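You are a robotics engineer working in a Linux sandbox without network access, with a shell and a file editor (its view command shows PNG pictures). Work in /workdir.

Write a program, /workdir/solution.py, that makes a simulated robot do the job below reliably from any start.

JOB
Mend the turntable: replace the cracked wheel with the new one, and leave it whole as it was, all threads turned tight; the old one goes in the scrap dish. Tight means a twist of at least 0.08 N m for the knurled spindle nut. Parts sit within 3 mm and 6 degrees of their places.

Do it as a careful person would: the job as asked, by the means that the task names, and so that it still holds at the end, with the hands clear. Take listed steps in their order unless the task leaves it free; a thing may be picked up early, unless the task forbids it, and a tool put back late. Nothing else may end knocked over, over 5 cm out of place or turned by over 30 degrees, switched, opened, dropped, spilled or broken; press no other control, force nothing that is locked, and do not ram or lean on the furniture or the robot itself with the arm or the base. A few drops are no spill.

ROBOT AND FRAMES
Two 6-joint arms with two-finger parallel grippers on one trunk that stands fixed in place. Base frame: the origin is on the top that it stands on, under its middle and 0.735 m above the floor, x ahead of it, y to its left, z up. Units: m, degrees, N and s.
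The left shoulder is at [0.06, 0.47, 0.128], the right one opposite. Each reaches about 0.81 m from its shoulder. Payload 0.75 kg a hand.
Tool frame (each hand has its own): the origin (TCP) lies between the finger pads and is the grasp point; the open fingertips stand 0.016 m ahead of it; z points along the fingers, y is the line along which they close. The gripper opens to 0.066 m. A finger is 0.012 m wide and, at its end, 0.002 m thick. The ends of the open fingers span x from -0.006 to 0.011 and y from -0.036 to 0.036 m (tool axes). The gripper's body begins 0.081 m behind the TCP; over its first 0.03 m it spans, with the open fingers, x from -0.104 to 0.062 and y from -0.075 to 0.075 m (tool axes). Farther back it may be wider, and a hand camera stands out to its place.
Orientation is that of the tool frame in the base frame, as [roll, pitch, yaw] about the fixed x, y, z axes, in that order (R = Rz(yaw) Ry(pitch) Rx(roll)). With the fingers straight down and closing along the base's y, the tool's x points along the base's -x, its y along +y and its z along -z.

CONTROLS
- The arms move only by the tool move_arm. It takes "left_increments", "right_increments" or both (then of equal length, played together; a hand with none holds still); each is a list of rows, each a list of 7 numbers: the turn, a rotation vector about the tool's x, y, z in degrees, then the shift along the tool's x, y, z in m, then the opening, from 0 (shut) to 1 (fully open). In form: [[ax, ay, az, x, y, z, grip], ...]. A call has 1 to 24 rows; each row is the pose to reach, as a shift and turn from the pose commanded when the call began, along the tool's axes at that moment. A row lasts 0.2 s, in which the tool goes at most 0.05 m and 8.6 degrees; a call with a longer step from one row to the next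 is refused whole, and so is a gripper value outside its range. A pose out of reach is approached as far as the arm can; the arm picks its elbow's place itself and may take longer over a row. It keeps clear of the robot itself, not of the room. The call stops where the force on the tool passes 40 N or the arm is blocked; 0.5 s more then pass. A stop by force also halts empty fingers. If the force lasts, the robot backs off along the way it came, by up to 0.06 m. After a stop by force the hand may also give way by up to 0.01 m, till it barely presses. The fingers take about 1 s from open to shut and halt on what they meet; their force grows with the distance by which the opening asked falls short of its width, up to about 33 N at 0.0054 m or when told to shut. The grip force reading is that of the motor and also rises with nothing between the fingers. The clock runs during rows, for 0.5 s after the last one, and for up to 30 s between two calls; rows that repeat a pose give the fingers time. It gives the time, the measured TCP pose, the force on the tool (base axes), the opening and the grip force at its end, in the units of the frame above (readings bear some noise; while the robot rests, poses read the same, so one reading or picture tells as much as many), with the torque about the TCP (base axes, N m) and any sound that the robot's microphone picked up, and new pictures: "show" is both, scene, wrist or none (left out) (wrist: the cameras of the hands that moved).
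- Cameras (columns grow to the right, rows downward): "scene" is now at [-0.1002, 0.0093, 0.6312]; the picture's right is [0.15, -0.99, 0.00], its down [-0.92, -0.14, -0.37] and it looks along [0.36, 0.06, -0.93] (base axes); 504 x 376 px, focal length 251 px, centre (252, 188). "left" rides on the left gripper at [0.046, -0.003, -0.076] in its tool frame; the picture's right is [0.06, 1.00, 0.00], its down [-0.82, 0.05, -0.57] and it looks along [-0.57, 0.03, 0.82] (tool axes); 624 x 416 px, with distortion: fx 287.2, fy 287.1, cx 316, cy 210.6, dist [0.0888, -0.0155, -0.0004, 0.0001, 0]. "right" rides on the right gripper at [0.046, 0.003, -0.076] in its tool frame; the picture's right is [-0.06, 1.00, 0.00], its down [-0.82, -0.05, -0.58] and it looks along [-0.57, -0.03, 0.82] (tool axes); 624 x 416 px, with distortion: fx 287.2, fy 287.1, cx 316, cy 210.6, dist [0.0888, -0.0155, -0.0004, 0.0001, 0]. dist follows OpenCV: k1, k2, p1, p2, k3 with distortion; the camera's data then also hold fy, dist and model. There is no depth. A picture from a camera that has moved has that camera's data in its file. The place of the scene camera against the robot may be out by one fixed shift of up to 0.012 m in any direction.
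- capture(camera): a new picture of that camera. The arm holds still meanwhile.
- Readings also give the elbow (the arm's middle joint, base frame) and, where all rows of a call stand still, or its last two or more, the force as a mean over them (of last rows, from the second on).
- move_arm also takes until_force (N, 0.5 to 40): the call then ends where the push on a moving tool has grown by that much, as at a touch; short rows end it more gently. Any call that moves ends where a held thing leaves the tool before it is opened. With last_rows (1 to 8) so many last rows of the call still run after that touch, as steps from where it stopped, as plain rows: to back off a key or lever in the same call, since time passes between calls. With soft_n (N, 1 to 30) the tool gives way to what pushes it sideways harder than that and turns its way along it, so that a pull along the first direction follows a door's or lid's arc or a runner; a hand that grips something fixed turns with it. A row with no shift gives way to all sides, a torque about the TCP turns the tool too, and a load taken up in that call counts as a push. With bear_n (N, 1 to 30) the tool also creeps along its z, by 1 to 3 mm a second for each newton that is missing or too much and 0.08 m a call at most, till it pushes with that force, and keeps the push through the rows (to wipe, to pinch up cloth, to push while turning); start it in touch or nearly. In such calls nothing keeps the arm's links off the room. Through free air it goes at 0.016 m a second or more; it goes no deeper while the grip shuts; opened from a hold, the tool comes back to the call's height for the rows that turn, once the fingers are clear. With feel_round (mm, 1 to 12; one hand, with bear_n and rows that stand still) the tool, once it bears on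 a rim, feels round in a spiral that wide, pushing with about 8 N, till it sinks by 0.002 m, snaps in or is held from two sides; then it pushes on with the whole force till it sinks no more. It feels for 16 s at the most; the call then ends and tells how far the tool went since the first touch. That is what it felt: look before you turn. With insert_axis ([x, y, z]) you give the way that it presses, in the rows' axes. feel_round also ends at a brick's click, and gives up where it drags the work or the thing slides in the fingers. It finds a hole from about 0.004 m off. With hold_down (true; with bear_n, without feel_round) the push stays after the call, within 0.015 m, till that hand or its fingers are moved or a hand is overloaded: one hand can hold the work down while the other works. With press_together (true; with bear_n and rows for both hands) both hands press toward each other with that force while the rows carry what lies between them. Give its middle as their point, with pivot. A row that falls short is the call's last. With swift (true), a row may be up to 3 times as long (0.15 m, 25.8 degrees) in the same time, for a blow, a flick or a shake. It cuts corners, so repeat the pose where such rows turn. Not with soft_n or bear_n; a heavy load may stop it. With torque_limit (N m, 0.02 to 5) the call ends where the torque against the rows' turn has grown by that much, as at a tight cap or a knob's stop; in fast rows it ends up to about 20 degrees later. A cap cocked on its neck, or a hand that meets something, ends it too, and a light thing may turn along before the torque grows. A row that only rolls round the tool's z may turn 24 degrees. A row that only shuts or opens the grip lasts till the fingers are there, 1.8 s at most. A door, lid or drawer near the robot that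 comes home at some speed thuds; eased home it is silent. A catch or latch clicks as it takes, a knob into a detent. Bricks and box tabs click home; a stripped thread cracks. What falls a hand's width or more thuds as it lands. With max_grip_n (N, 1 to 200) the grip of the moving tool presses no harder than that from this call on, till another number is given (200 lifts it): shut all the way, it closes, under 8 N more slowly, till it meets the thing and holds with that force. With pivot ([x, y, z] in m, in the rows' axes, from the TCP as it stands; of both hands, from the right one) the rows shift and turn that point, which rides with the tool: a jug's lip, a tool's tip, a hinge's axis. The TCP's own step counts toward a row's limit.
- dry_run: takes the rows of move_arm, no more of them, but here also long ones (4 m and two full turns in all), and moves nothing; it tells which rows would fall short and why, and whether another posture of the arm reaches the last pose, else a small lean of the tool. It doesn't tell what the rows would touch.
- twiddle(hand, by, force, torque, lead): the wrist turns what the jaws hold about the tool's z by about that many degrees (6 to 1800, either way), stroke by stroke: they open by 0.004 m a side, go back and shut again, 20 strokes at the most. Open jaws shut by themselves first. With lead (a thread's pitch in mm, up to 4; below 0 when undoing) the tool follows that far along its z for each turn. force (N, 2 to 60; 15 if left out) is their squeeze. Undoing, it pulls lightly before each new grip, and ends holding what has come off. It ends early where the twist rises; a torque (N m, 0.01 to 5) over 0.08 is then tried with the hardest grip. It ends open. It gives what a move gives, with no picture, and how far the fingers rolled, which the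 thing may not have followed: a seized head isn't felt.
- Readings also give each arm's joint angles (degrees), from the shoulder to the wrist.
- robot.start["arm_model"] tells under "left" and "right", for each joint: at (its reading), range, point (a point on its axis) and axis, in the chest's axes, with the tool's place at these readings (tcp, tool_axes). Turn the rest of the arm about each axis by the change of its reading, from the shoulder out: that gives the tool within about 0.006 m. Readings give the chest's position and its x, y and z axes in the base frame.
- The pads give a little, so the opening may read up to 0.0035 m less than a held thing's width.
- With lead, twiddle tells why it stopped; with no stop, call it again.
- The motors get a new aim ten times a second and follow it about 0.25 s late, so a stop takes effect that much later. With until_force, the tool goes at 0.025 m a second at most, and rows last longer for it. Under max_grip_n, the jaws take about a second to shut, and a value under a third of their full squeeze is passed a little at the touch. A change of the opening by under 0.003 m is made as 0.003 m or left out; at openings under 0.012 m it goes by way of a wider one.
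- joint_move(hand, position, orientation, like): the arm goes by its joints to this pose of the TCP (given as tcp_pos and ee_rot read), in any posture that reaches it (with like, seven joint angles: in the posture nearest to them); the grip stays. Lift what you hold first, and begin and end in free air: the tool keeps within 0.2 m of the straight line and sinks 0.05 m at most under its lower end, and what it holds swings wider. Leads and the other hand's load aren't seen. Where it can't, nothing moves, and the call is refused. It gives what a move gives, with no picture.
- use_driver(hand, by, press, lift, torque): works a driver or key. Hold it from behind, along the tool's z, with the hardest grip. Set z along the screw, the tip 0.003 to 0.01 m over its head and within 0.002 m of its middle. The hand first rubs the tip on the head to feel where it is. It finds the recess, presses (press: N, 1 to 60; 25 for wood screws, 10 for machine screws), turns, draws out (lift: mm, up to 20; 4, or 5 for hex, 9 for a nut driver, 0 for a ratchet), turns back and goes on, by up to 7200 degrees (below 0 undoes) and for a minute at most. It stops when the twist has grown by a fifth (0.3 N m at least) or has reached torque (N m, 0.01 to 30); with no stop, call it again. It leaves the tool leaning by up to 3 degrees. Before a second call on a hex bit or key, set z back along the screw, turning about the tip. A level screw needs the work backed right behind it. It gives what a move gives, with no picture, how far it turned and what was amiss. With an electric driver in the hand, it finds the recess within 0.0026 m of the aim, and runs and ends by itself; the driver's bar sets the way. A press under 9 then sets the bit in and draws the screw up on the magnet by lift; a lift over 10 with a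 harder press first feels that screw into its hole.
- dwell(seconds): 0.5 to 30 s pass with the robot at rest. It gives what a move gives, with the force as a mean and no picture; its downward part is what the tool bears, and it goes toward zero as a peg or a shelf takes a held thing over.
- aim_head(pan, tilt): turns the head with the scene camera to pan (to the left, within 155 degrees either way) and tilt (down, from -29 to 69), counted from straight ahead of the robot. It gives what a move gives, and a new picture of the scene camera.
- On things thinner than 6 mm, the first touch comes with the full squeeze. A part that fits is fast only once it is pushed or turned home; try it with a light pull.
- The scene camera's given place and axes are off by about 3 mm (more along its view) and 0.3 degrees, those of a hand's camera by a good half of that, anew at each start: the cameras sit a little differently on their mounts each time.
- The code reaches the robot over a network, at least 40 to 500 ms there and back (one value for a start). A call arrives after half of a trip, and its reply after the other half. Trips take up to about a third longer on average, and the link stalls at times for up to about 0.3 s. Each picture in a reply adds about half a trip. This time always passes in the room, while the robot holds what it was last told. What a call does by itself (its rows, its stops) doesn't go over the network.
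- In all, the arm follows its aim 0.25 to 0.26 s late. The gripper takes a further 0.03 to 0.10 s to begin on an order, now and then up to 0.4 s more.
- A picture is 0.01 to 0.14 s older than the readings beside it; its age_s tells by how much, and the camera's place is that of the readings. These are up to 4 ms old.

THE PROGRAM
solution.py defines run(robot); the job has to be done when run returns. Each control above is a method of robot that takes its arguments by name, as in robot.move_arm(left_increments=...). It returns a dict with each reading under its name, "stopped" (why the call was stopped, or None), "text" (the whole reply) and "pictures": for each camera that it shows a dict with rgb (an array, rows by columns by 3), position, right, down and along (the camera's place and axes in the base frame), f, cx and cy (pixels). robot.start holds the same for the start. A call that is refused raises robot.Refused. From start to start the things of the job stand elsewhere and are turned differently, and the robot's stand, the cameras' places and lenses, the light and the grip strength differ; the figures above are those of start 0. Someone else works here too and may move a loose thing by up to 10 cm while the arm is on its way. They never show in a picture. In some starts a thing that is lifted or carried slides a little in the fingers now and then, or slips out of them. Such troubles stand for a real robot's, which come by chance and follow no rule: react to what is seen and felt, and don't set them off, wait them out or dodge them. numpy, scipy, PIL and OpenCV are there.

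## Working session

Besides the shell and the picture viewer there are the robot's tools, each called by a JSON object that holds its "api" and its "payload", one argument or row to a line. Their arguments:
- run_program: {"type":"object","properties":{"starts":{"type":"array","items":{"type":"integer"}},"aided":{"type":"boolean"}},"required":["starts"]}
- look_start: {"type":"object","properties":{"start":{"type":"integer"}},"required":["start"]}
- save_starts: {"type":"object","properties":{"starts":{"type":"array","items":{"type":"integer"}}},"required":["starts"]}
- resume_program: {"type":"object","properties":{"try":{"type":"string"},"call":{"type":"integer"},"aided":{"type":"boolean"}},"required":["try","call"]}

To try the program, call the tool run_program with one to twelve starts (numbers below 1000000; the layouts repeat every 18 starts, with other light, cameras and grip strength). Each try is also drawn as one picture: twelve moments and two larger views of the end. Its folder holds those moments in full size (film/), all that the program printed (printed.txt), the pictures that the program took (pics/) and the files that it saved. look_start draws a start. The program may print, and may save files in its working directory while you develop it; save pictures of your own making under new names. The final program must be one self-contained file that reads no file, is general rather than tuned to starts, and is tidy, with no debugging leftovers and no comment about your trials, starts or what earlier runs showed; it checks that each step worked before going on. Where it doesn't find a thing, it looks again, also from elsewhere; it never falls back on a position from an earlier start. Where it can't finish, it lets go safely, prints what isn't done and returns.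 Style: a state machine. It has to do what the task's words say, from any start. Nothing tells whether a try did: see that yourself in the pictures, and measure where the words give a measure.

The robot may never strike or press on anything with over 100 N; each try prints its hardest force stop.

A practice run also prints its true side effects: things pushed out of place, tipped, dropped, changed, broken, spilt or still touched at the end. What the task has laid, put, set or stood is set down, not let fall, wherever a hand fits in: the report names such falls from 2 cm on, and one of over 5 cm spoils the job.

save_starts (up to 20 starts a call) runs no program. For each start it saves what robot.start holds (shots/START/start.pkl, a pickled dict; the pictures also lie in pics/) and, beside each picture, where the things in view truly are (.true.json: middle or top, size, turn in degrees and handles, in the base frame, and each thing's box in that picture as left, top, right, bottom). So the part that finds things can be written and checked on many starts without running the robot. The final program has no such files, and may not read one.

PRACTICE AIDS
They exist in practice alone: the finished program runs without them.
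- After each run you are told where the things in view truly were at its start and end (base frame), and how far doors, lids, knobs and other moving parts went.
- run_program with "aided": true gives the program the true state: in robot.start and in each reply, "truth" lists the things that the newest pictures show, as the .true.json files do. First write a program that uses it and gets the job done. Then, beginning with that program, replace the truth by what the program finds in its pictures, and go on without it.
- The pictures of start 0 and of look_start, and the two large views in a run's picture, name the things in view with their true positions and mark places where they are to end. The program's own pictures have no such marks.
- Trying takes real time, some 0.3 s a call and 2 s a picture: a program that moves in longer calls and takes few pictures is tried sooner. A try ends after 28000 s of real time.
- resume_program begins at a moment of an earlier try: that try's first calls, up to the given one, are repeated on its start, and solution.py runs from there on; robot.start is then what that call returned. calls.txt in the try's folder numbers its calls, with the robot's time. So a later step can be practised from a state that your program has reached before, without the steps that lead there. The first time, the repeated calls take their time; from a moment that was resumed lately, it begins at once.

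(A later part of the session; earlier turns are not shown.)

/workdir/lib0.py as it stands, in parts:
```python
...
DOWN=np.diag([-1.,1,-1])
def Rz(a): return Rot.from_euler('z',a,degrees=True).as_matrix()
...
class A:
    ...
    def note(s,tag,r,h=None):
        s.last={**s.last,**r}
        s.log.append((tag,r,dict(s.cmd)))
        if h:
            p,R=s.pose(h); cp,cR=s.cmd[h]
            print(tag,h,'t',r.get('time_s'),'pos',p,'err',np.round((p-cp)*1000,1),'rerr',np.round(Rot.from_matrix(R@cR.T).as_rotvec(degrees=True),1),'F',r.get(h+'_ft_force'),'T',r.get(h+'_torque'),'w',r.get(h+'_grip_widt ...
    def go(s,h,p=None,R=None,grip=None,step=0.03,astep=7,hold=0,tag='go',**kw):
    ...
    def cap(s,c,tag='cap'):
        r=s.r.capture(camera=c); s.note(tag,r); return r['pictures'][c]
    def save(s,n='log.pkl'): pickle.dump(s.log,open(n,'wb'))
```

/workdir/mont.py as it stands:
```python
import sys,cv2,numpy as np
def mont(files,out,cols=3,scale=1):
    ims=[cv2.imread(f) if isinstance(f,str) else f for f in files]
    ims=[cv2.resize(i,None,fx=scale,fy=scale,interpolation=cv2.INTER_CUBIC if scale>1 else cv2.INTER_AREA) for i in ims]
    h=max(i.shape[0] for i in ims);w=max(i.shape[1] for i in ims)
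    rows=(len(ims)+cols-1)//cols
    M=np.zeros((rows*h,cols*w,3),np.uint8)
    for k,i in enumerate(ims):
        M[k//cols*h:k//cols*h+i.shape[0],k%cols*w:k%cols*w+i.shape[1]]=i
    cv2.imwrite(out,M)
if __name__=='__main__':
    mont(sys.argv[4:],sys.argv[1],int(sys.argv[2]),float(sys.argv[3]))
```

View /workdir/v/b.png

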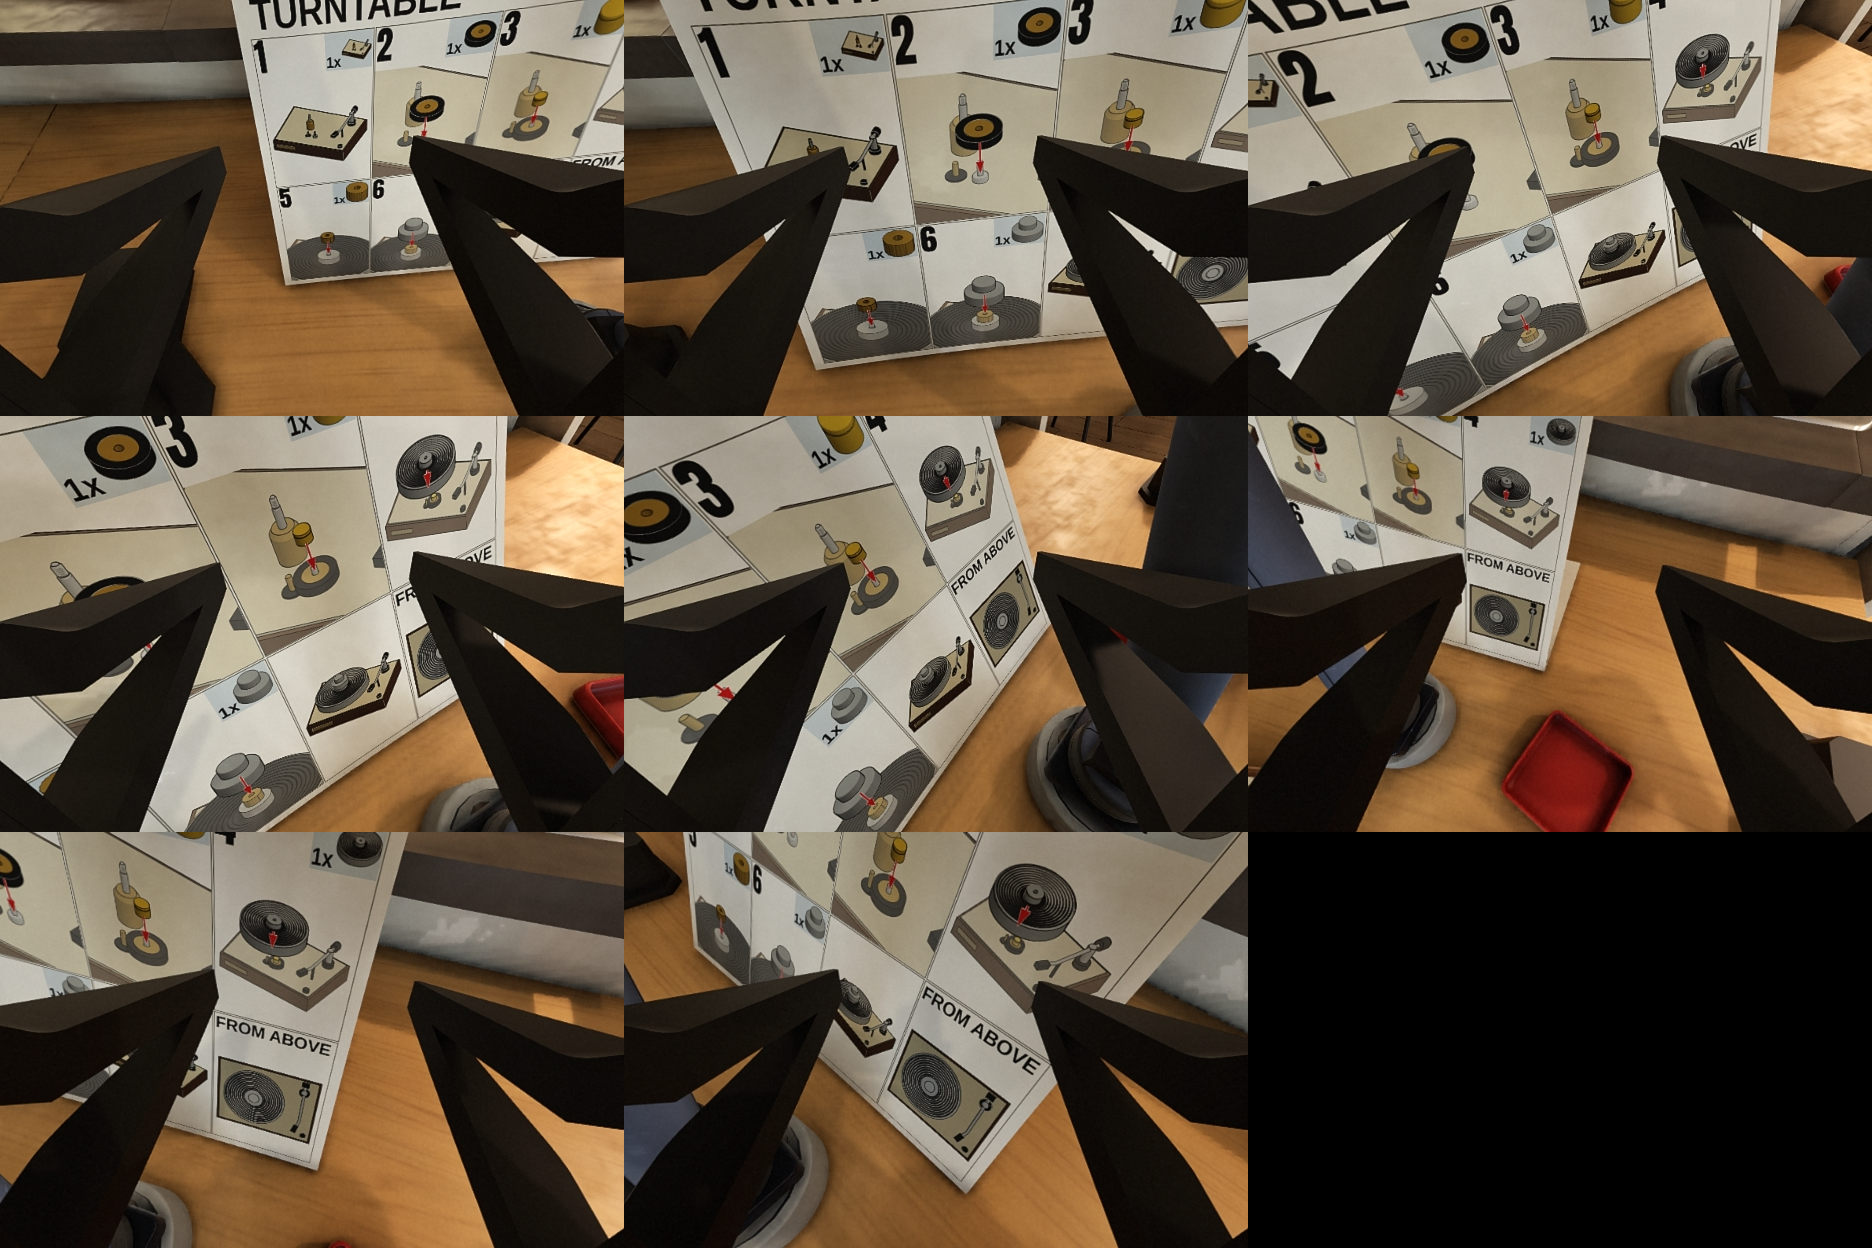

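```bash
cd /workdir; cat > vis0.py <<'E'
import numpy as np, cv2, pickle, json
from mont import mont
def camR(p): 
    R=np.array([p['right'],p['down'],p['along']]).T
    U,_,Vt=np.linalg.svd(R); return U@Vt
def proj(p,X,R=None,t=None):
    R=camR(p) if R is None else R; t=np.array(p['position']) if t is None else t
    c=(np.asarray(X)-t)@R
    x=c[...,0]/c[...,2]; y=c[...,1]/c[...,2]
    if 'dist' in p:
        k1,k2,p1,p2,k3=p['dist']; r2=x*x+y*y; d=1+k1*r2+k2*r2*r2+k3*r2**3
        x,y=x*d+2*p1*x*y+p2*(r2+2*x*x), y*d+p1*(r2+2*y*y)+2*p2*x*y
    return np.stack([p['f']*x+p['cx'],p.get('fy',p['f'])*y+p['cy']],-1)
def ortho(p,z,x0,x1,y0,y1,res,R=None,t=None):
    xs=np.arange(x1,x0,-res); ys=np.arange(y1,y0,-res)
    X=np.stack(np.broadcast_arrays(xs[:,None],ys[None,:],z),-1)
    uv=proj(p,X,R,t).astype(np.float32)
    return cv2.remap(p['rgb'],uv[...,0],uv[...,1],cv2.INTER_LINEAR)
E
python3 -c "
from vis0 import *
ims=[]
for s in range(18):
    st=pickle.load(open(f'shots/{s}/start.pkl','rb'))
    o=ortho(st['pictures']['scene'],0,-0.25,0.4,-0.65,0.6,0.002)[...,::-1].copy()
    for x in np.arange(-0.2,0.4,0.1): cv2.line(o,(0,int((0.4-x)/0.002)),(700,int((0.4-x)/0.002)),(255,255,0) if abs(x)<1e-3 else (120,120,0),1)
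    for y in np.arange(-0.6,0.6,0.1): cv2.line(o,(int((0.6-y)/0.002),0),(int((0.6-y)/0.002),400),(255,255,0) if abs(y)<1e-3 else (120,120,0),1)
    cv2.putText(o,str(s),(5,25),0,0.8,(0,255,255),2)
    ims.append(o)
mont(ims,'v/a.png',3,1)
"
```

```text
(no output)
```

View /workdir/v/a.png

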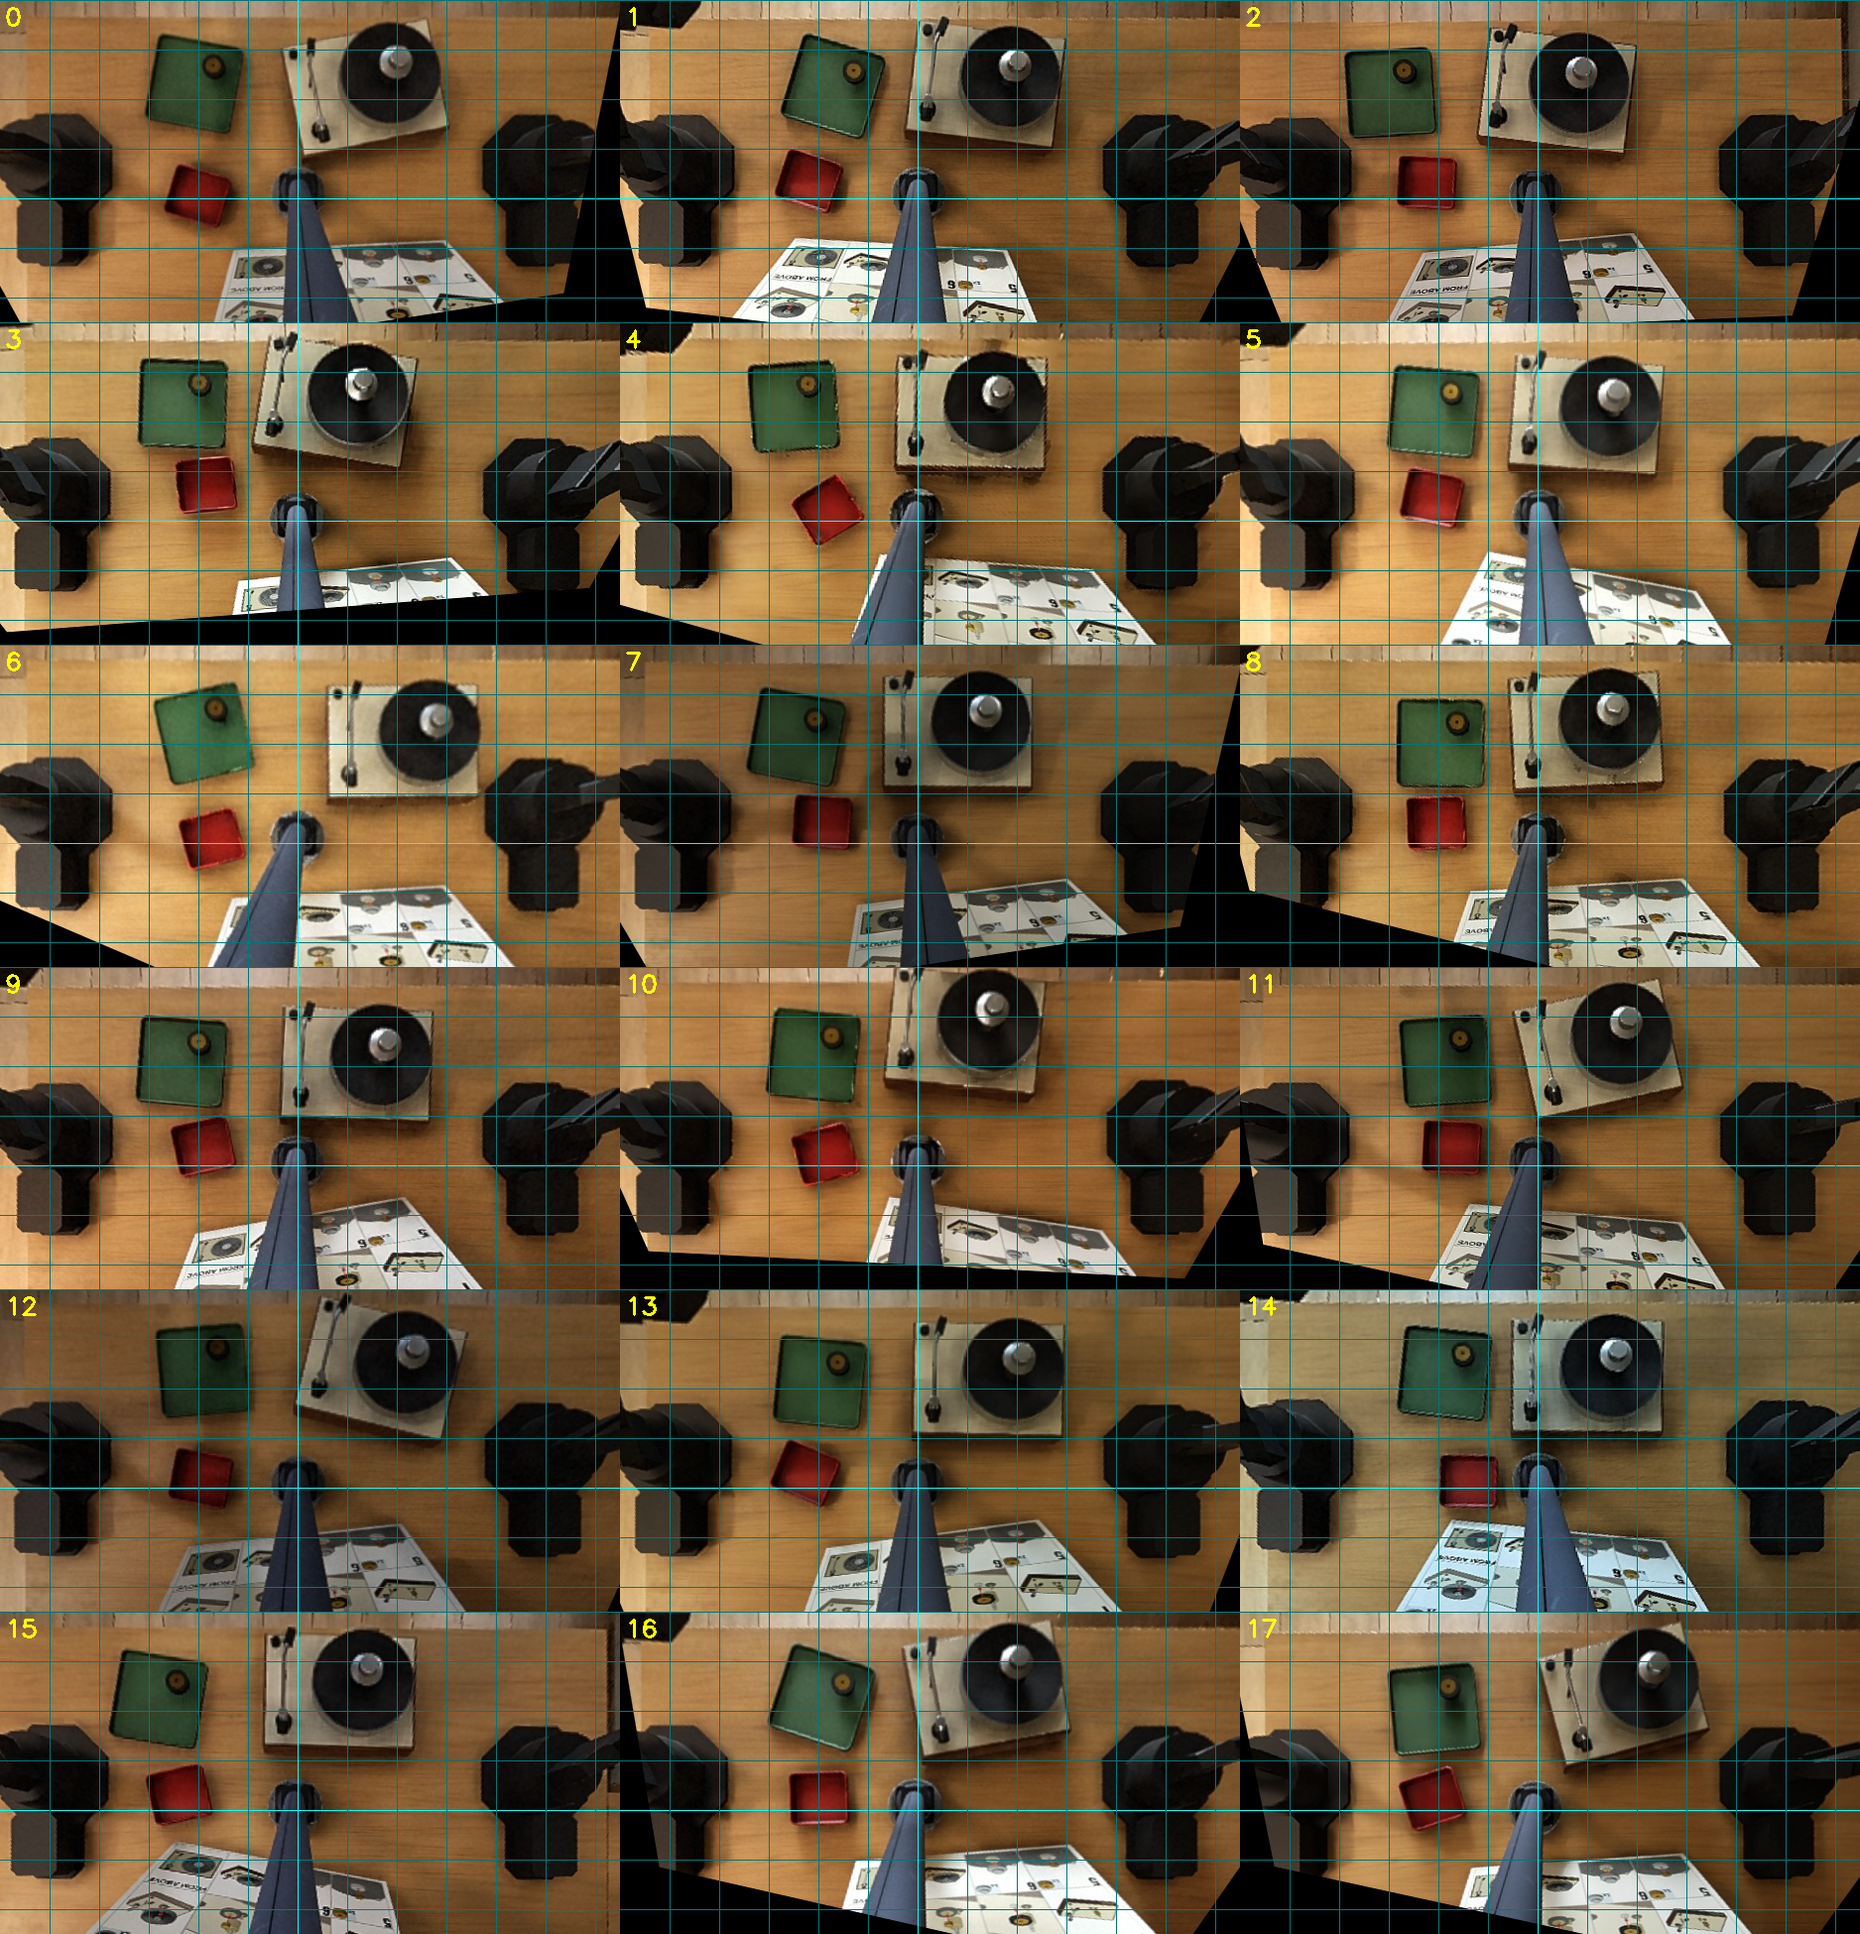

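```bash
cd /workdir; cat > e1.py <<'E'
def run(robot):
    a=A(robot)
    R=Rz(90)@DOWN
    P=np.array([0.2,-0.17,0.2])
    a.go('right',P+[0,0,0.08],R)
    a.go('right',P,R); a.cap('right')
    for i in range(2): a.note('dwell',robot.dwell(seconds=2),'right')
    for ax in range(3):
        for d in [2,4,6,8,10,12,14,12,10,8,6,4,2,0,-2,-4,-6,-8,-10,-5,0]:
            p=P.copy(); p[ax]+=d/1000
            a.go('right',p,R,tag=f'ax{ax} {d}')
            if d in(14,-10,4): a.cap('right')
    a.save()
E
cat lib0.py e1.py > solution.py
```

```text
(no output)
```

{"api": "run_program", "payload": {
  "starts": [0],
  "aided": true
}}

```text
start 0: the program ran to its end; ended at 74 s after 80 calls; force stops 0; side effects: none; picture: runs/006_start0/film.png
truly, at the start (base frame, m): turntable middle [0.194, -0.124, 0.054], turned 102.0 degrees; new wheel middle [0.25, 0.163, 0.017], turned 80.0 degrees; platter middle [0.201, -0.158, 0.08], turned 102.0 degrees; record weight middle [0.201, -0.158, 0.117], turned 102.0 degrees; turntable scrap top [0.0, 0.194, 0.004], turned 73.0 degrees; spares tray middle [0.222, 0.203, 0.006], turned 80.0 degrees
truly, at the end (base frame, m): turntable middle [0.194, -0.124, 0.054], turned 102.0 degrees; new wheel middle [0.25, 0.163, 0.017], turned 80.0 degrees; platter middle [0.201, -0.158, 0.08], turned 102.0 degrees; record weight middle [0.201, -0.158, 0.117], turned 102.0 degrees; turntable scrap top [0.0, 0.194, 0.004], turned 73.0 degrees; turntable leaflet middle [-0.192, -0.088, 0.133], turned 93.0 degrees; spares tray middle [0.222, 0.203, 0.006], turned 80.0 degrees
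 -0.01] w 0.0659 0.1 q [65.5, -5.2, 0.0, 99.4, -0.8, 86.0, -24.6] stop None
ax2 8 right t 62.9 pos [ 0.1996 -0.1701  0.2086] err [-0.4 -0.1  0.6] rerr [-0.4 -0.7  0.1] F [3.1, 3.6, 6.7] T [-0.29, 0.23, 0.04] w 0.0659 0.0 q [65.5, -5.2, 0.0, 99.8, -0.8, 85.6, -24.6] stop None
ax2 6 right t 63.8 pos [ 0.1999 -0.1698  0.2074] err [-0.1  0.2  1.4] rerr [-0.3 -0.7  0.1] F [2.7, 4.2, 7.8] T [-0.33, 0.23, -0.03] w 0.0659 0.0 q [65.5, -5.2, 0.0, 100.0, -0.8, 85.2, -24.6] stop None
ax2 4 right t 64.8 pos [ 0.1997 -0.1699  0.2061] err [-0.3  0.1  2.1] rerr [-0.3 -0.7  0.1] F [2.9, 4.0, 7.7] T [-0.29, 0.24, 0.02] w 0.0659 0.1 q [65.5, -5.2, 0.0, 100.3, -0.8, 85.0, -24.6] stop None
ax2 2 right t 66.1 pos [ 0.1997 -0.1702  0.2044] err [-0.3 -0.2  2.4] rerr [-0.3 -0.7  0.1] F [1.3, 3.2, 7.6] T [-0.27, 0.25, -0.02] w 0.0659 0.0 q [65.5, -5.2, 0.0, 100.6, -0.8, 84.6, -24.6] stop None
ax2 0 right t 67.0 pos [ 0.1995 -0.1701  0.2021] err [-0.5 -0.1  2.1] rerr [-0.2 -0.7  0.1] F [1.6, 3.5, 7.7] T [-0.27, 0.22, -0.04] w 0.0659 0.0 q [65.5, -5.2, 0.0, 101.0, -0.8, 84.1, -24.6] stop None
ax2 -2 right t 68.0 pos [ 0.1996 -0.1704  0.2   ] err [-0.4 -0.4  2. ] rerr [-0.2 -0.7  0.1] F [2.3, 3.5, 7.3] T [-0.27, 0.25, 0.02] w 0.0659 0.0 q [65.5, -5.2, 0.0, 101.4, -0.8, 83.7, -24.6] stop None
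ax2 -4 right t 68.9 pos [ 0.2001 -0.1693  0.1994] err [0.1 0.7 3.4] rerr [-0.1 -0.8  0.1] F [1.3, 1.6, 7.4] T [-0.29, 0.18, 0.02] w 0.0659 0.1 q [65.5, -5.1, 0.0, 101.4, -0.8, 83.5, -24.6] stop None
ax2 -6 right t 69.8 pos [ 0.1998 -0.1695  0.1974] err [-0.2  0.5  3.4] rerr [-0.1 -0.8  0.2] F [1.2, 2.2, 6.7] T [-0.29, 0.25, -0.01] w 0.0659 0.1 q [65.5, -5.1, 0.0, 101.8, -0.8, 83.1, -24.6] stop None
ax2 -8 right t 70.8 pos [ 0.1999 -0.1696  0.195 ] err [-0.1  0.4  3. ] rerr [-0.1 -0.8  0.2] F [0.4, 1.9, 7.2] T [-0.26, 0.22, 0.01] w 0.0659 0.1 q [65.5, -5.0, 0.0, 102.1, -0.8, 82.7, -24.6] stop None
ax2 -10 right t 71.7 pos [ 0.2001 -0.1698  0.1932] err [0.1 0.2 3.2] rerr [-0.1 -0.8  0.1] F [-0.2, 2.9, 6.9] T [-0.3, 0.23, -0.03] w 0.0659 0.0 q [65.4, -5.0, 0.0, 102.5, -0.8, 82.3, -24.6] stop None
ax2 -5 right t 73.0 pos [ 0.1994 -0.1709  0.1931] err [-0.6 -0.9 -1.9] rerr [-0.5 -0.6  0.1] F [-4.3, -8.2, -4.5] T [0.32, -0.08, 0.01] w 0.0659 0.0 q [65.4, -5.0, 0.0, 102.5, -0.8, 82.7, -24.6] stop None
ax2 0 right t 74.0 pos [ 0.1993 -0.1717  0.1962] err [-0.7 -1.7 -3.8] rerr [-0.7 -0.5  0.1] F [-5.1, -11.4, -8.6] T [0.35, -0.1, -0.02] w 0.0659 0.1 q [65.4, -5.0, 0.0, 101.9, -0.8, 83.6, -24.6] stop None
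```

```bash
cd /workdir; cut -c1-230 runs/006_start0/printed.txt | sed 's/right t//; s/ w 0.0659 0..//; s/stop None//'
```

```text
go  3.2 pos [ 0.1976 -0.1732  0.2779] err [-2.4 -3.2 -2.1] rerr [-0.7 -0.4 -0.6] F [-5.4, -12.2, -9.8] T [0.13, 0.04, -0.01] q [65.5, -5.1, 0.0, 86.4, -0.7, 99.3, -24.0] 
go  4.6 pos [ 0.1989 -0.1695  0.2018] err [-1.1  0.5  1.8] rerr [-0.4 -0.6  0. ] F [1.7, 5.2, 7.4] T [-0.19, 0.2, -0.09] q [65.6, -5.0, 0.0, 100.9, -0.8, 84.4, -24.4] 
dwell  7.7 pos [ 0.199  -0.1698  0.2008] err [-1.   0.2  0.8] rerr [-0.4 -0.6  0. ] F [0.7, 5.6, 6.4] T [-0.25, 0.21, -0.04] q [65.6, -5.0, 0.0, 101.1, -0.8, 84.1, -24.4] 
dwell  10.4 pos [ 0.1989 -0.1698  0.2008] err [-1.1  0.2  0.8] rerr [-0.4 -0.6  0. ] F [1.7, 5.9, 7.6] T [-0.33, 0.23, -0.06] q [65.6, -5.0, 0.0, 101.1, -0.8, 84.1, -24.4] 
ax0 2  11.4 pos [ 0.2007 -0.1704  0.2008] err [-1.3 -0.4  0.8] rerr [-0.4 -0.6  0. ] F [-1.0, 1.4, 3.9] T [-0.22, 0.23, -0.05] q [65.3, -5.0, 0.0, 101.1, -0.8, 84.1, -24.7] 
ax0 4  12.3 pos [ 0.2017 -0.1713  0.2008] err [-2.3 -1.3  0.8] rerr [-0.4 -0.6  0. ] F [-2.4, -3.0, 2.6] T [-0.21, 0.17, -0.07] q [65.1, -5.0, 0.0, 101.1, -0.8, 84.1, -24.9] 
ax0 6  13.6 pos [ 0.2033 -0.1713  0.1996] err [-2.7 -1.3 -0.4] rerr [-0.6 -0.5  0. ] F [-3.9, -6.2, -1.1] T [-0.19, 0.18, -0.05] q [64.8, -4.8, 0.0, 101.1, -0.8, 84.1, -25.2] 
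ax0 8  14.5 pos [ 0.205  -0.1723  0.1992] err [-3.  -2.3 -0.8] rerr [-0.7 -0.5  0. ] F [-4.8, -6.9, -1.3] T [-0.28, 0.2, -0.09] q [64.5, -4.8, 0.0, 101.1, -0.8, 84.1, -25.5] 
ax0 10  15.5 pos [ 0.2064 -0.1727  0.1983] err [-3.6 -2.7 -1.7] rerr [-0.8 -0.4  0. ] F [-5.2, -11.6, -5.9] T [-0.08, 0.13, -0.02] q [64.2, -4.6, 0.0, 101.1, -0.8, 84.1, -25.8] 
ax0 12  16.4 pos [ 0.2094 -0.1727  0.1982] err [-2.6 -2.7 -1.8] rerr [-0.8 -0.5  0. ] F [-6.4, -11.5, -5.8] T [0.03, 0.07, -0.03] q [63.8, -4.4, 0.0, 100.8, -0.8, 84.1, -26.2] 
ax0 14  17.3 pos [ 0.2116 -0.1726  0.1988] err [-2.4 -2.6 -1.2] rerr [-0.7 -0.5  0. ] F [-7.2, -11.6, -6.7] T [0.08, 0.0, -0.04] q [63.5, -4.2, 0.0, 100.6, -0.8, 84.1, -26.5] 
ax0 12  18.7 pos [ 0.2116 -0.1726  0.1985] err [-0.4 -2.6 -1.5] rerr [-0.7 -0.5  0. ] F [-5.0, -11.5, -4.2] T [-0.13, 0.15, 0.0] q [63.5, -4.2, 0.0, 100.6, -0.8, 84.1, -26.5] 
ax0 10  19.6 pos [ 0.2104 -0.1721  0.1983] err [ 0.4 -2.1 -1.7] rerr [-0.7 -0.5  0.1] F [-0.7, -5.0, -2.1] T [0.06, 0.02, 0.0] q [63.6, -4.2, 0.0, 100.6, -0.8, 84.1, -26.4] 
ax0 8  20.6 pos [ 0.2089 -0.171   0.1986] err [ 0.9 -1.  -1.4] rerr [-0.7 -0.5  0.1] F [0.0, -2.3, -1.0] T [0.02, 0.08, 0.06] q [64.0, -4.2, 0.0, 100.6, -0.8, 84.1, -26.1] 
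ax0 6  21.5 pos [ 0.2069 -0.17    0.1983] err [ 0.9  0.  -1.7] rerr [-0.7 -0.5  0.1] F [1.6, -0.1, -0.3] T [0.02, 0.08, 0.0] q [64.4, -4.2, 0.0, 100.6, -0.8, 84.1, -25.7] 
ax0 4  22.4 pos [ 0.2051 -0.1692  0.1985] err [ 1.1  0.8 -1.5] rerr [-0.7 -0.5  0.1] F [1.9, 2.9, 3.4] T [0.0, 0.04, 0.05] q [64.7, -4.2, 0.0, 100.6, -0.8, 84.1, -25.4] 
ax0 2  23.7 pos [ 0.2037 -0.1687  0.1981] err [ 1.7  1.3 -1.9] rerr [-0.7 -0.5  0.1] F [5.0, 9.3, 4.8] T [0.01, 0.1, 0.03] q [64.9, -4.2, 0.0, 100.6, -0.8, 84.1, -25.1] 
ax0 0  24.7 pos [ 0.2012 -0.1686  0.1972] err [ 1.2  1.4 -2.8] rerr [-0.9 -0.4  0.1] F [5.5, 9.6, 6.1] T [-0.16, 0.19, -0.01] q [65.3, -4.2, 0.0, 100.8, -0.8, 84.1, -24.7] 
ax0 -2  25.6 pos [ 0.1994 -0.1681  0.1969] err [ 1.4  1.9 -3.1] rerr [-1.  -0.4  0.1] F [5.4, 10.4, 4.7] T [-0.06, 0.11, 0.04] q [65.7, -4.2, 0.0, 100.9, -0.8, 84.1, -24.4] 
ax0 -4  26.5 pos [ 0.1973 -0.1683  0.1955] err [ 1.3  1.7 -4.5] rerr [-1.2 -0.3  0.1] F [6.2, 9.2, 5.1] T [-0.18, 0.19, 0.02] q [65.9, -4.2, 0.0, 101.2, -0.8, 84.1, -24.1] 
ax0 -6  27.5 pos [ 0.1948 -0.1678  0.1949] err [ 0.8  2.2 -5.1] rerr [-1.3 -0.2  0.1] F [6.3, 12.4, 6.4] T [-0.31, 0.26, 0.02] q [66.4, -4.2, 0.0, 101.3, -0.8, 84.1, -23.7] 
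ax0 -8  28.4 pos [ 0.1933 -0.168   0.1937] err [ 1.3  2.  -6.3] rerr [-1.5 -0.1  0.1] F [7.5, 13.8, 5.1] T [-0.25, 0.21, 0.02] q [66.6, -4.2, 0.0, 101.5, -0.8, 84.1, -23.4] 
ax0 -10  29.4 pos [ 0.1913 -0.1683  0.1936] err [ 1.3  1.7 -6.4] rerr [-1.6 -0.1  0.1] F [7.1, 13.3, 4.4] T [-0.23, 0.21, 0.02] q [66.9, -4.4, 0.0, 101.7, -0.8, 84.1, -23.1] 
ax0 -5  30.7 pos [ 0.1943 -0.1694  0.1937] err [-0.7  0.6 -6.3] rerr [-1.6 -0.1  0. ] F [2.8, 8.0, 2.6] T [-0.27, 0.19, -0.04] q [66.4, -4.4, 0.0, 101.7, -0.8, 84.1, -23.6] 
ax0 0  31.6 pos [ 0.1986 -0.1713  0.1937] err [-1.4 -1.3 -6.3] rerr [-1.6 -0.1  0.1] F [-1.0, -2.3, -2.7] T [-0.29, 0.18, -0.06] q [65.6, -4.4, 0.0, 101.7, -0.8, 84.1, -24.4] 
ax1 2  32.5 pos [ 0.1993 -0.1703  0.195 ] err [-0.7 -2.3 -5. ] rerr [-1.3 -0.2  0. ] F [-4.3, -8.9, -6.7] T [-0.19, 0.15, -0.02] q [65.5, -4.4, 0.0, 101.4, -0.8, 84.1, -24.5] 
ax1 4  33.5 pos [ 0.1991 -0.1694  0.1966] err [-0.9 -3.4 -3.4] rerr [-1.1 -0.3  0.1] F [-3.6, -11.8, -5.4] T [-0.25, 0.18, 0.03] q [65.6, -4.4, 0.0, 101.2, -0.8, 84.1, -24.5] 
ax1 6  34.8 pos [ 0.1993 -0.1678  0.1978] err [-0.7 -3.8 -2.2] rerr [-0.9 -0.4  0.1] F [-4.6, -13.7, -6.7] T [-0.11, 0.15, 0.04] q [65.7, -4.3, 0.0, 100.9, -0.8, 84.1, -24.4] 
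ax1 8  35.7 pos [ 0.1997 -0.1658  0.1981] err [-0.3 -3.8 -1.9] rerr [-0.8 -0.5  0.1] F [-4.5, -13.4, -7.1] T [0.04, 0.06, 0.05] q [65.8, -4.0, 0.0, 100.5, -0.8, 84.1, -24.3] 
ax1 10  36.7 pos [ 0.2007 -0.1627  0.198 ] err [ 0.7 -2.7 -2. ] rerr [-0.7 -0.5  0.1] F [-4.7, -14.1, -7.7] T [0.18, -0.01, 0.0] q [65.8, -3.4, 0.0, 99.8, -0.8, 84.1, -24.2] 
ax1 12  37.6 pos [ 0.1999 -0.1597  0.1978] err [-0.1 -1.7 -2.2] rerr [-0.7 -0.5  0.1] F [-5.5, -13.0, -7.6] T [0.3, -0.03, 0.05] q [66.2, -3.0, 0.0, 99.3, -0.8, 84.1, -23.9] 
ax1 14  38.5 pos [ 0.2006 -0.1581  0.1978] err [ 0.6 -2.1 -2.2] rerr [-0.6 -0.5  0.1] F [-4.7, -13.7, -8.1] T [0.34, -0.05, 0.02] q [66.2, -2.7, 0.0, 99.0, -0.8, 84.1, -23.9] 
ax1 12  39.8 pos [ 0.2004 -0.158   0.1978] err [ 0.4  0.  -2.2] rerr [-0.6 -0.5  0.1] F [-2.1, -5.4, -3.5] T [0.27, 0.01, -0.01] q [66.2, -2.7, 0.0, 99.0, -0.8, 84.1, -23.9] 
ax1 10  40.8 pos [ 0.2004 -0.158   0.1977] err [ 0.4  2.  -2.3] rerr [-0.6 -0.5  0.1] F [2.7, 5.4, 2.7] T [0.18, 0.01, 0.02] q [66.2, -2.7, 0.0, 99.0, -0.8, 84.1, -23.9] 
ax1 8  41.7 pos [ 0.2004 -0.1589  0.197 ] err [ 0.4  3.1 -3. ] rerr [-0.8 -0.5  0. ] F [2.6, 10.6, 4.7] T [0.12, 0.03, -0.05] q [66.1, -2.7, 0.0, 99.2, -0.8, 84.1, -23.9] 
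ax1 6  42.7 pos [ 0.201  -0.1607  0.1949] err [ 1.   3.3 -5.1] rerr [-1.1 -0.3  0. ] F [4.5, 13.2, 4.8] T [-0.01, 0.07, -0.05] q [66.0, -2.7, 0.0, 99.6, -0.8, 84.1, -24.0] 
ax1 4  43.6 pos [ 0.2001 -0.1632  0.1933] err [ 0.1  2.8 -6.7] rerr [-1.5 -0.2  0. ] F [5.6, 14.4, 4.3] T [-0.04, 0.12, -0.08] q [65.9, -2.9, 0.0, 100.1, -0.8, 84.1, -24.1] 
ax1 2  44.9 pos [ 0.2009 -0.1649  0.1939] err [ 0.9  3.1 -6.1] rerr [-1.4 -0.2  0. ] F [4.9, 14.0, 5.0] T [0.04, 0.08, -0.05] q [65.7, -3.2, 0.0, 100.4, -0.8, 84.1, -24.3] 
ax1 0  45.8 pos [ 0.2002 -0.1671  0.1937] err [ 0.2  2.9 -6.3] rerr [-1.5 -0.1  0. ] F [5.7, 15.1, 4.5] T [-0.17, 0.15, -0.05] q [65.6, -3.6, 0.0, 100.8, -0.8, 84.1, -24.4] 
ax1 -2  46.8 pos [ 0.2006 -0.1688  0.1944] err [ 0.6  3.2 -5.6] rerr [-1.4 -0.2  0. ] F [5.4, 14.6, 5.1] T [-0.05, 0.13, -0.01] q [65.4, -3.9, 0.0, 101.1, -0.8, 84.1, -24.6] 
ax1 -4  47.7 pos [ 0.2002 -0.1709  0.1941] err [ 0.2  3.1 -5.9] rerr [-1.5 -0.1  0.1] F [5.0, 15.5, 4.5] T [-0.13, 0.16, -0.06] q [65.4, -4.2, 0.0, 101.5, -0.8, 84.1, -24.6] 
ax1 -6  48.6 pos [ 0.1996 -0.1736  0.1943] err [-0.4  2.4 -5.7] rerr [-1.5 -0.1  0. ] F [5.8, 14.3, 5.1] T [-0.28, 0.19, -0.06] q [65.2, -4.7, 0.0, 102.0, -0.8, 84.1, -24.8] 
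ax1 -8  49.6 pos [ 0.1996 -0.1747  0.194 ] err [-0.4  3.3 -6. ] rerr [-1.5 -0.1  0. ] F [6.3, 14.7, 5.4] T [-0.33, 0.27, -0.1] q [65.2, -4.9, 0.0, 102.2, -0.8, 84.0, -24.8] 
ax1 -10  50.5 pos [ 0.1999 -0.1771  0.1941] err [-0.1  2.9 -5.9] rerr [-1.5 -0.1  0. ] F [5.3, 14.6, 5.0] T [-0.27, 0.2, -0.05] q [65.0, -5.3, 0.0, 102.6, -0.8, 84.0, -25.0] 
ax1 -5  51.8 pos [ 0.2    -0.1768  0.1941] err [ 0.  -1.8 -5.9] rerr [-1.4 -0.2  0. ] F [0.7, 0.2, -1.6] T [-0.28, 0.22, -0.01] q [65.0, -5.3, 0.0, 102.6, -0.8, 83.9, -25.0] 
ax1 0  52.8 pos [ 0.1985 -0.1737  0.1969] err [-1.5 -3.7 -3.1] rerr [-1.  -0.4  0.1] F [-4.6, -12.1, -5.7] T [-0.15, 0.18, 0.03] q [65.4, -5.3, 0.0, 102.1, -0.8, 83.9, -24.7] 
ax2 2  53.7 pos [ 0.1991 -0.1723  0.1996] err [-0.9 -2.3 -2.4] rerr [-0.7 -0.5  0.1] F [-5.4, -12.2, -8.3] T [0.37, -0.08, 0.03] q [65.4, -5.2, 0.0, 101.5, -0.8, 84.1, -24.6] 
ax2 4  54.6 pos [ 0.1993 -0.1716  0.2017] err [-0.7 -1.6 -2.3] rerr [-0.6 -0.5  0.1] F [-5.8, -13.7, -8.4] T [0.31, -0.07, 0.02] q [65.4, -5.2, 0.0, 101.1, -0.8, 84.5, -24.6] 
ax2 6  56.0 pos [ 0.1992 -0.1717  0.203 ] err [-0.8 -1.7 -3. ] rerr [-0.7 -0.5  0.1] F [-5.4, -11.8, -8.5] T [0.35, -0.08, 0.02] q [65.4, -5.2, 0.0, 100.8, -0.8, 84.8, -24.6] 
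ax2 8  56.9 pos [ 0.1993 -0.1716  0.205 ] err [-0.7 -1.6 -3. ] rerr [-0.7 -0.5  0.1] F [-4.2, -11.9, -7.4] T [0.33, -0.11, 0.01] q [65.4, -5.2, 0.0, 100.5, -0.8, 85.3, -24.6] 
ax2 10  57.8 pos [ 0.1994 -0.1717  0.2065] err [-0.6 -1.7 -3.5] rerr [-0.8 -0.5  0.1] F [-4.5, -11.9, -8.0] T [0.41, -0.07, 0.02] q [65.4, -5.2, 0.0, 100.2, -0.8, 85.5, -24.6] 
ax2 12  58.8 pos [ 0.1992 -0.1713  0.2083] err [-0.8 -1.3 -3.7] rerr [-0.8 -0.5  0.1] F [-5.0, -10.7, -8.8] T [0.35, -0.06, 0.03] q [65.5, -5.2, 0.0, 99.8, -0.8, 85.9, -24.6] 
ax2 14  59.7 pos [ 0.1991 -0.1717  0.2104] err [-0.9 -1.7 -3.6] rerr [-0.9 -0.4  0.1] F [-5.0, -10.7, -9.5] T [0.33, -0.1, 0.02] q [65.5, -5.2, 0.0, 99.5, -0.8, 86.4, -24.6] 
ax2 12  61.0 pos [ 0.1992 -0.1716  0.2105] err [-0.8 -1.6 -1.5] rerr [-0.8 -0.4  0.1] F [-2.6, -3.9, -0.9] T [-0.31, 0.2, -0.02] q [65.5, -5.2, 0.0, 99.4, -0.8, 86.4, -24.6] 
ax2 10  62.0 pos [ 0.1997 -0.1705  0.2105] err [-0.3 -0.5  0.5] rerr [-0.5 -0.6  0.1] F [0.1, 1.1, 4.1] T [-0.28, 0.21, -0.01] q [65.5, -5.2, 0.0, 99.4, -0.8, 86.0, -24.6] 
ax2 8  62.9 pos [ 0.1996 -0.1701  0.2086] err [-0.4 -0.1  0.6] rerr [-0.4 -0.7  0.1] F [3.1, 3.6, 6.7] T [-0.29, 0.23, 0.04] q [65.5, -5.2, 0.0, 99.8, -0.8, 85.6, -24.6] 
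ax2 6  63.8 pos [ 0.1999 -0.1698  0.2074] err [-0.1  0.2  1.4] rerr [-0.3 -0.7  0.1] F [2.7, 4.2, 7.8] T [-0.33, 0.23, -0.03] q [65.5, -5.2, 0.0, 100.0, -0.8, 85.2, -24.6] 
ax2 4  64.8 pos [ 0.1997 -0.1699  0.2061] err [-0.3  0.1  2.1] rerr [-0.3 -0.7  0.1] F [2.9, 4.0, 7.7] T [-0.29, 0.24, 0.02] q [65.5, -5.2, 0.0, 100.3, -0.8, 85.0, -24.6] 
ax2 2  66.1 pos [ 0.1997 -0.1702  0.2044] err [-0.3 -0.2  2.4] rerr [-0.3 -0.7  0.1] F [1.3, 3.2, 7.6] T [-0.27, 0.25, -0.02] q [65.5, -5.2, 0.0, 100.6, -0.8, 84.6, -24.6] 
ax2 0  67.0 pos [ 0.1995 -0.1701  0.2021] err [-0.5 -0.1  2.1] rerr [-0.2 -0.7  0.1] F [1.6, 3.5, 7.7] T [-0.27, 0.22, -0.04] q [65.5, -5.2, 0.0, 101.0, -0.8, 84.1, -24.6] 
ax2 -2  68.0 pos [ 0.1996 -0.1704  0.2   ] err [-0.4 -0.4  2. ] rerr [-0.2 -0.7  0.1] F [2.3, 3.5, 7.3] T [-0.27, 0.25, 0.02] q [65.5, -5.2, 0.0, 101.4, -0.8, 83.7, -24.6] 
ax2 -4  68.9 pos [ 0.2001 -0.1693  0.1994] err [0.1 0.7 3.4] rerr [-0.1 -0.8  0.1] F [1.3, 1.6, 7.4] T [-0.29, 0.18, 0.02] q [65.5, -5.1, 0.0, 101.4, -0.8, 83.5, -24.6] 
ax2 -6  69.8 pos [ 0.1998 -0.1695  0.1974] err [-0.2  0.5  3.4] rerr [-0.1 -0.8  0.2] F [1.2, 2.2, 6.7] T [-0.29, 0.25, -0.01] q [65.5, -5.1, 0.0, 101.8, -0.8, 83.1, -24.6] 
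ax2 -8  70.8 pos [ 0.1999 -0.1696  0.195 ] err [-0.1  0.4  3. ] rerr [-0.1 -0.8  0.2] F [0.4, 1.9, 7.2] T [-0.26, 0.22, 0.01] q [65.5, -5.0, 0.0, 102.1, -0.8, 82.7, -24.6] 
ax2 -10  71.7 pos [ 0.2001 -0.1698  0.1932] err [0.1 0.2 3.2] rerr [-0.1 -0.8  0.1] F [-0.2, 2.9, 6.9] T [-0.3, 0.23, -0.03] q [65.4, -5.0, 0.0, 102.5, -0.8, 82.3, -24.6] 
ax2 -5  73.0 pos [ 0.1994 -0.1709  0.1931] err [-0.6 -0.9 -1.9] rerr [-0.5 -0.6  0.1] F [-4.3, -8.2, -4.5] T [0.32, -0.08, 0.01] q [65.4, -5.0, 0.0, 102.5, -0.8, 82.7, -24.6] 
ax2 0  74.0 pos [ 0.1993 -0.1717  0.1962] err [-0.7 -1.7 -3.8] rerr [-0.7 -0.5  0.1] F [-5.1, -11.4, -8.6] T [0.35, -0.1, -0.02] q [65.4, -5.0, 0.0, 101.9, -0.8, 83.6, -24.6] 
```

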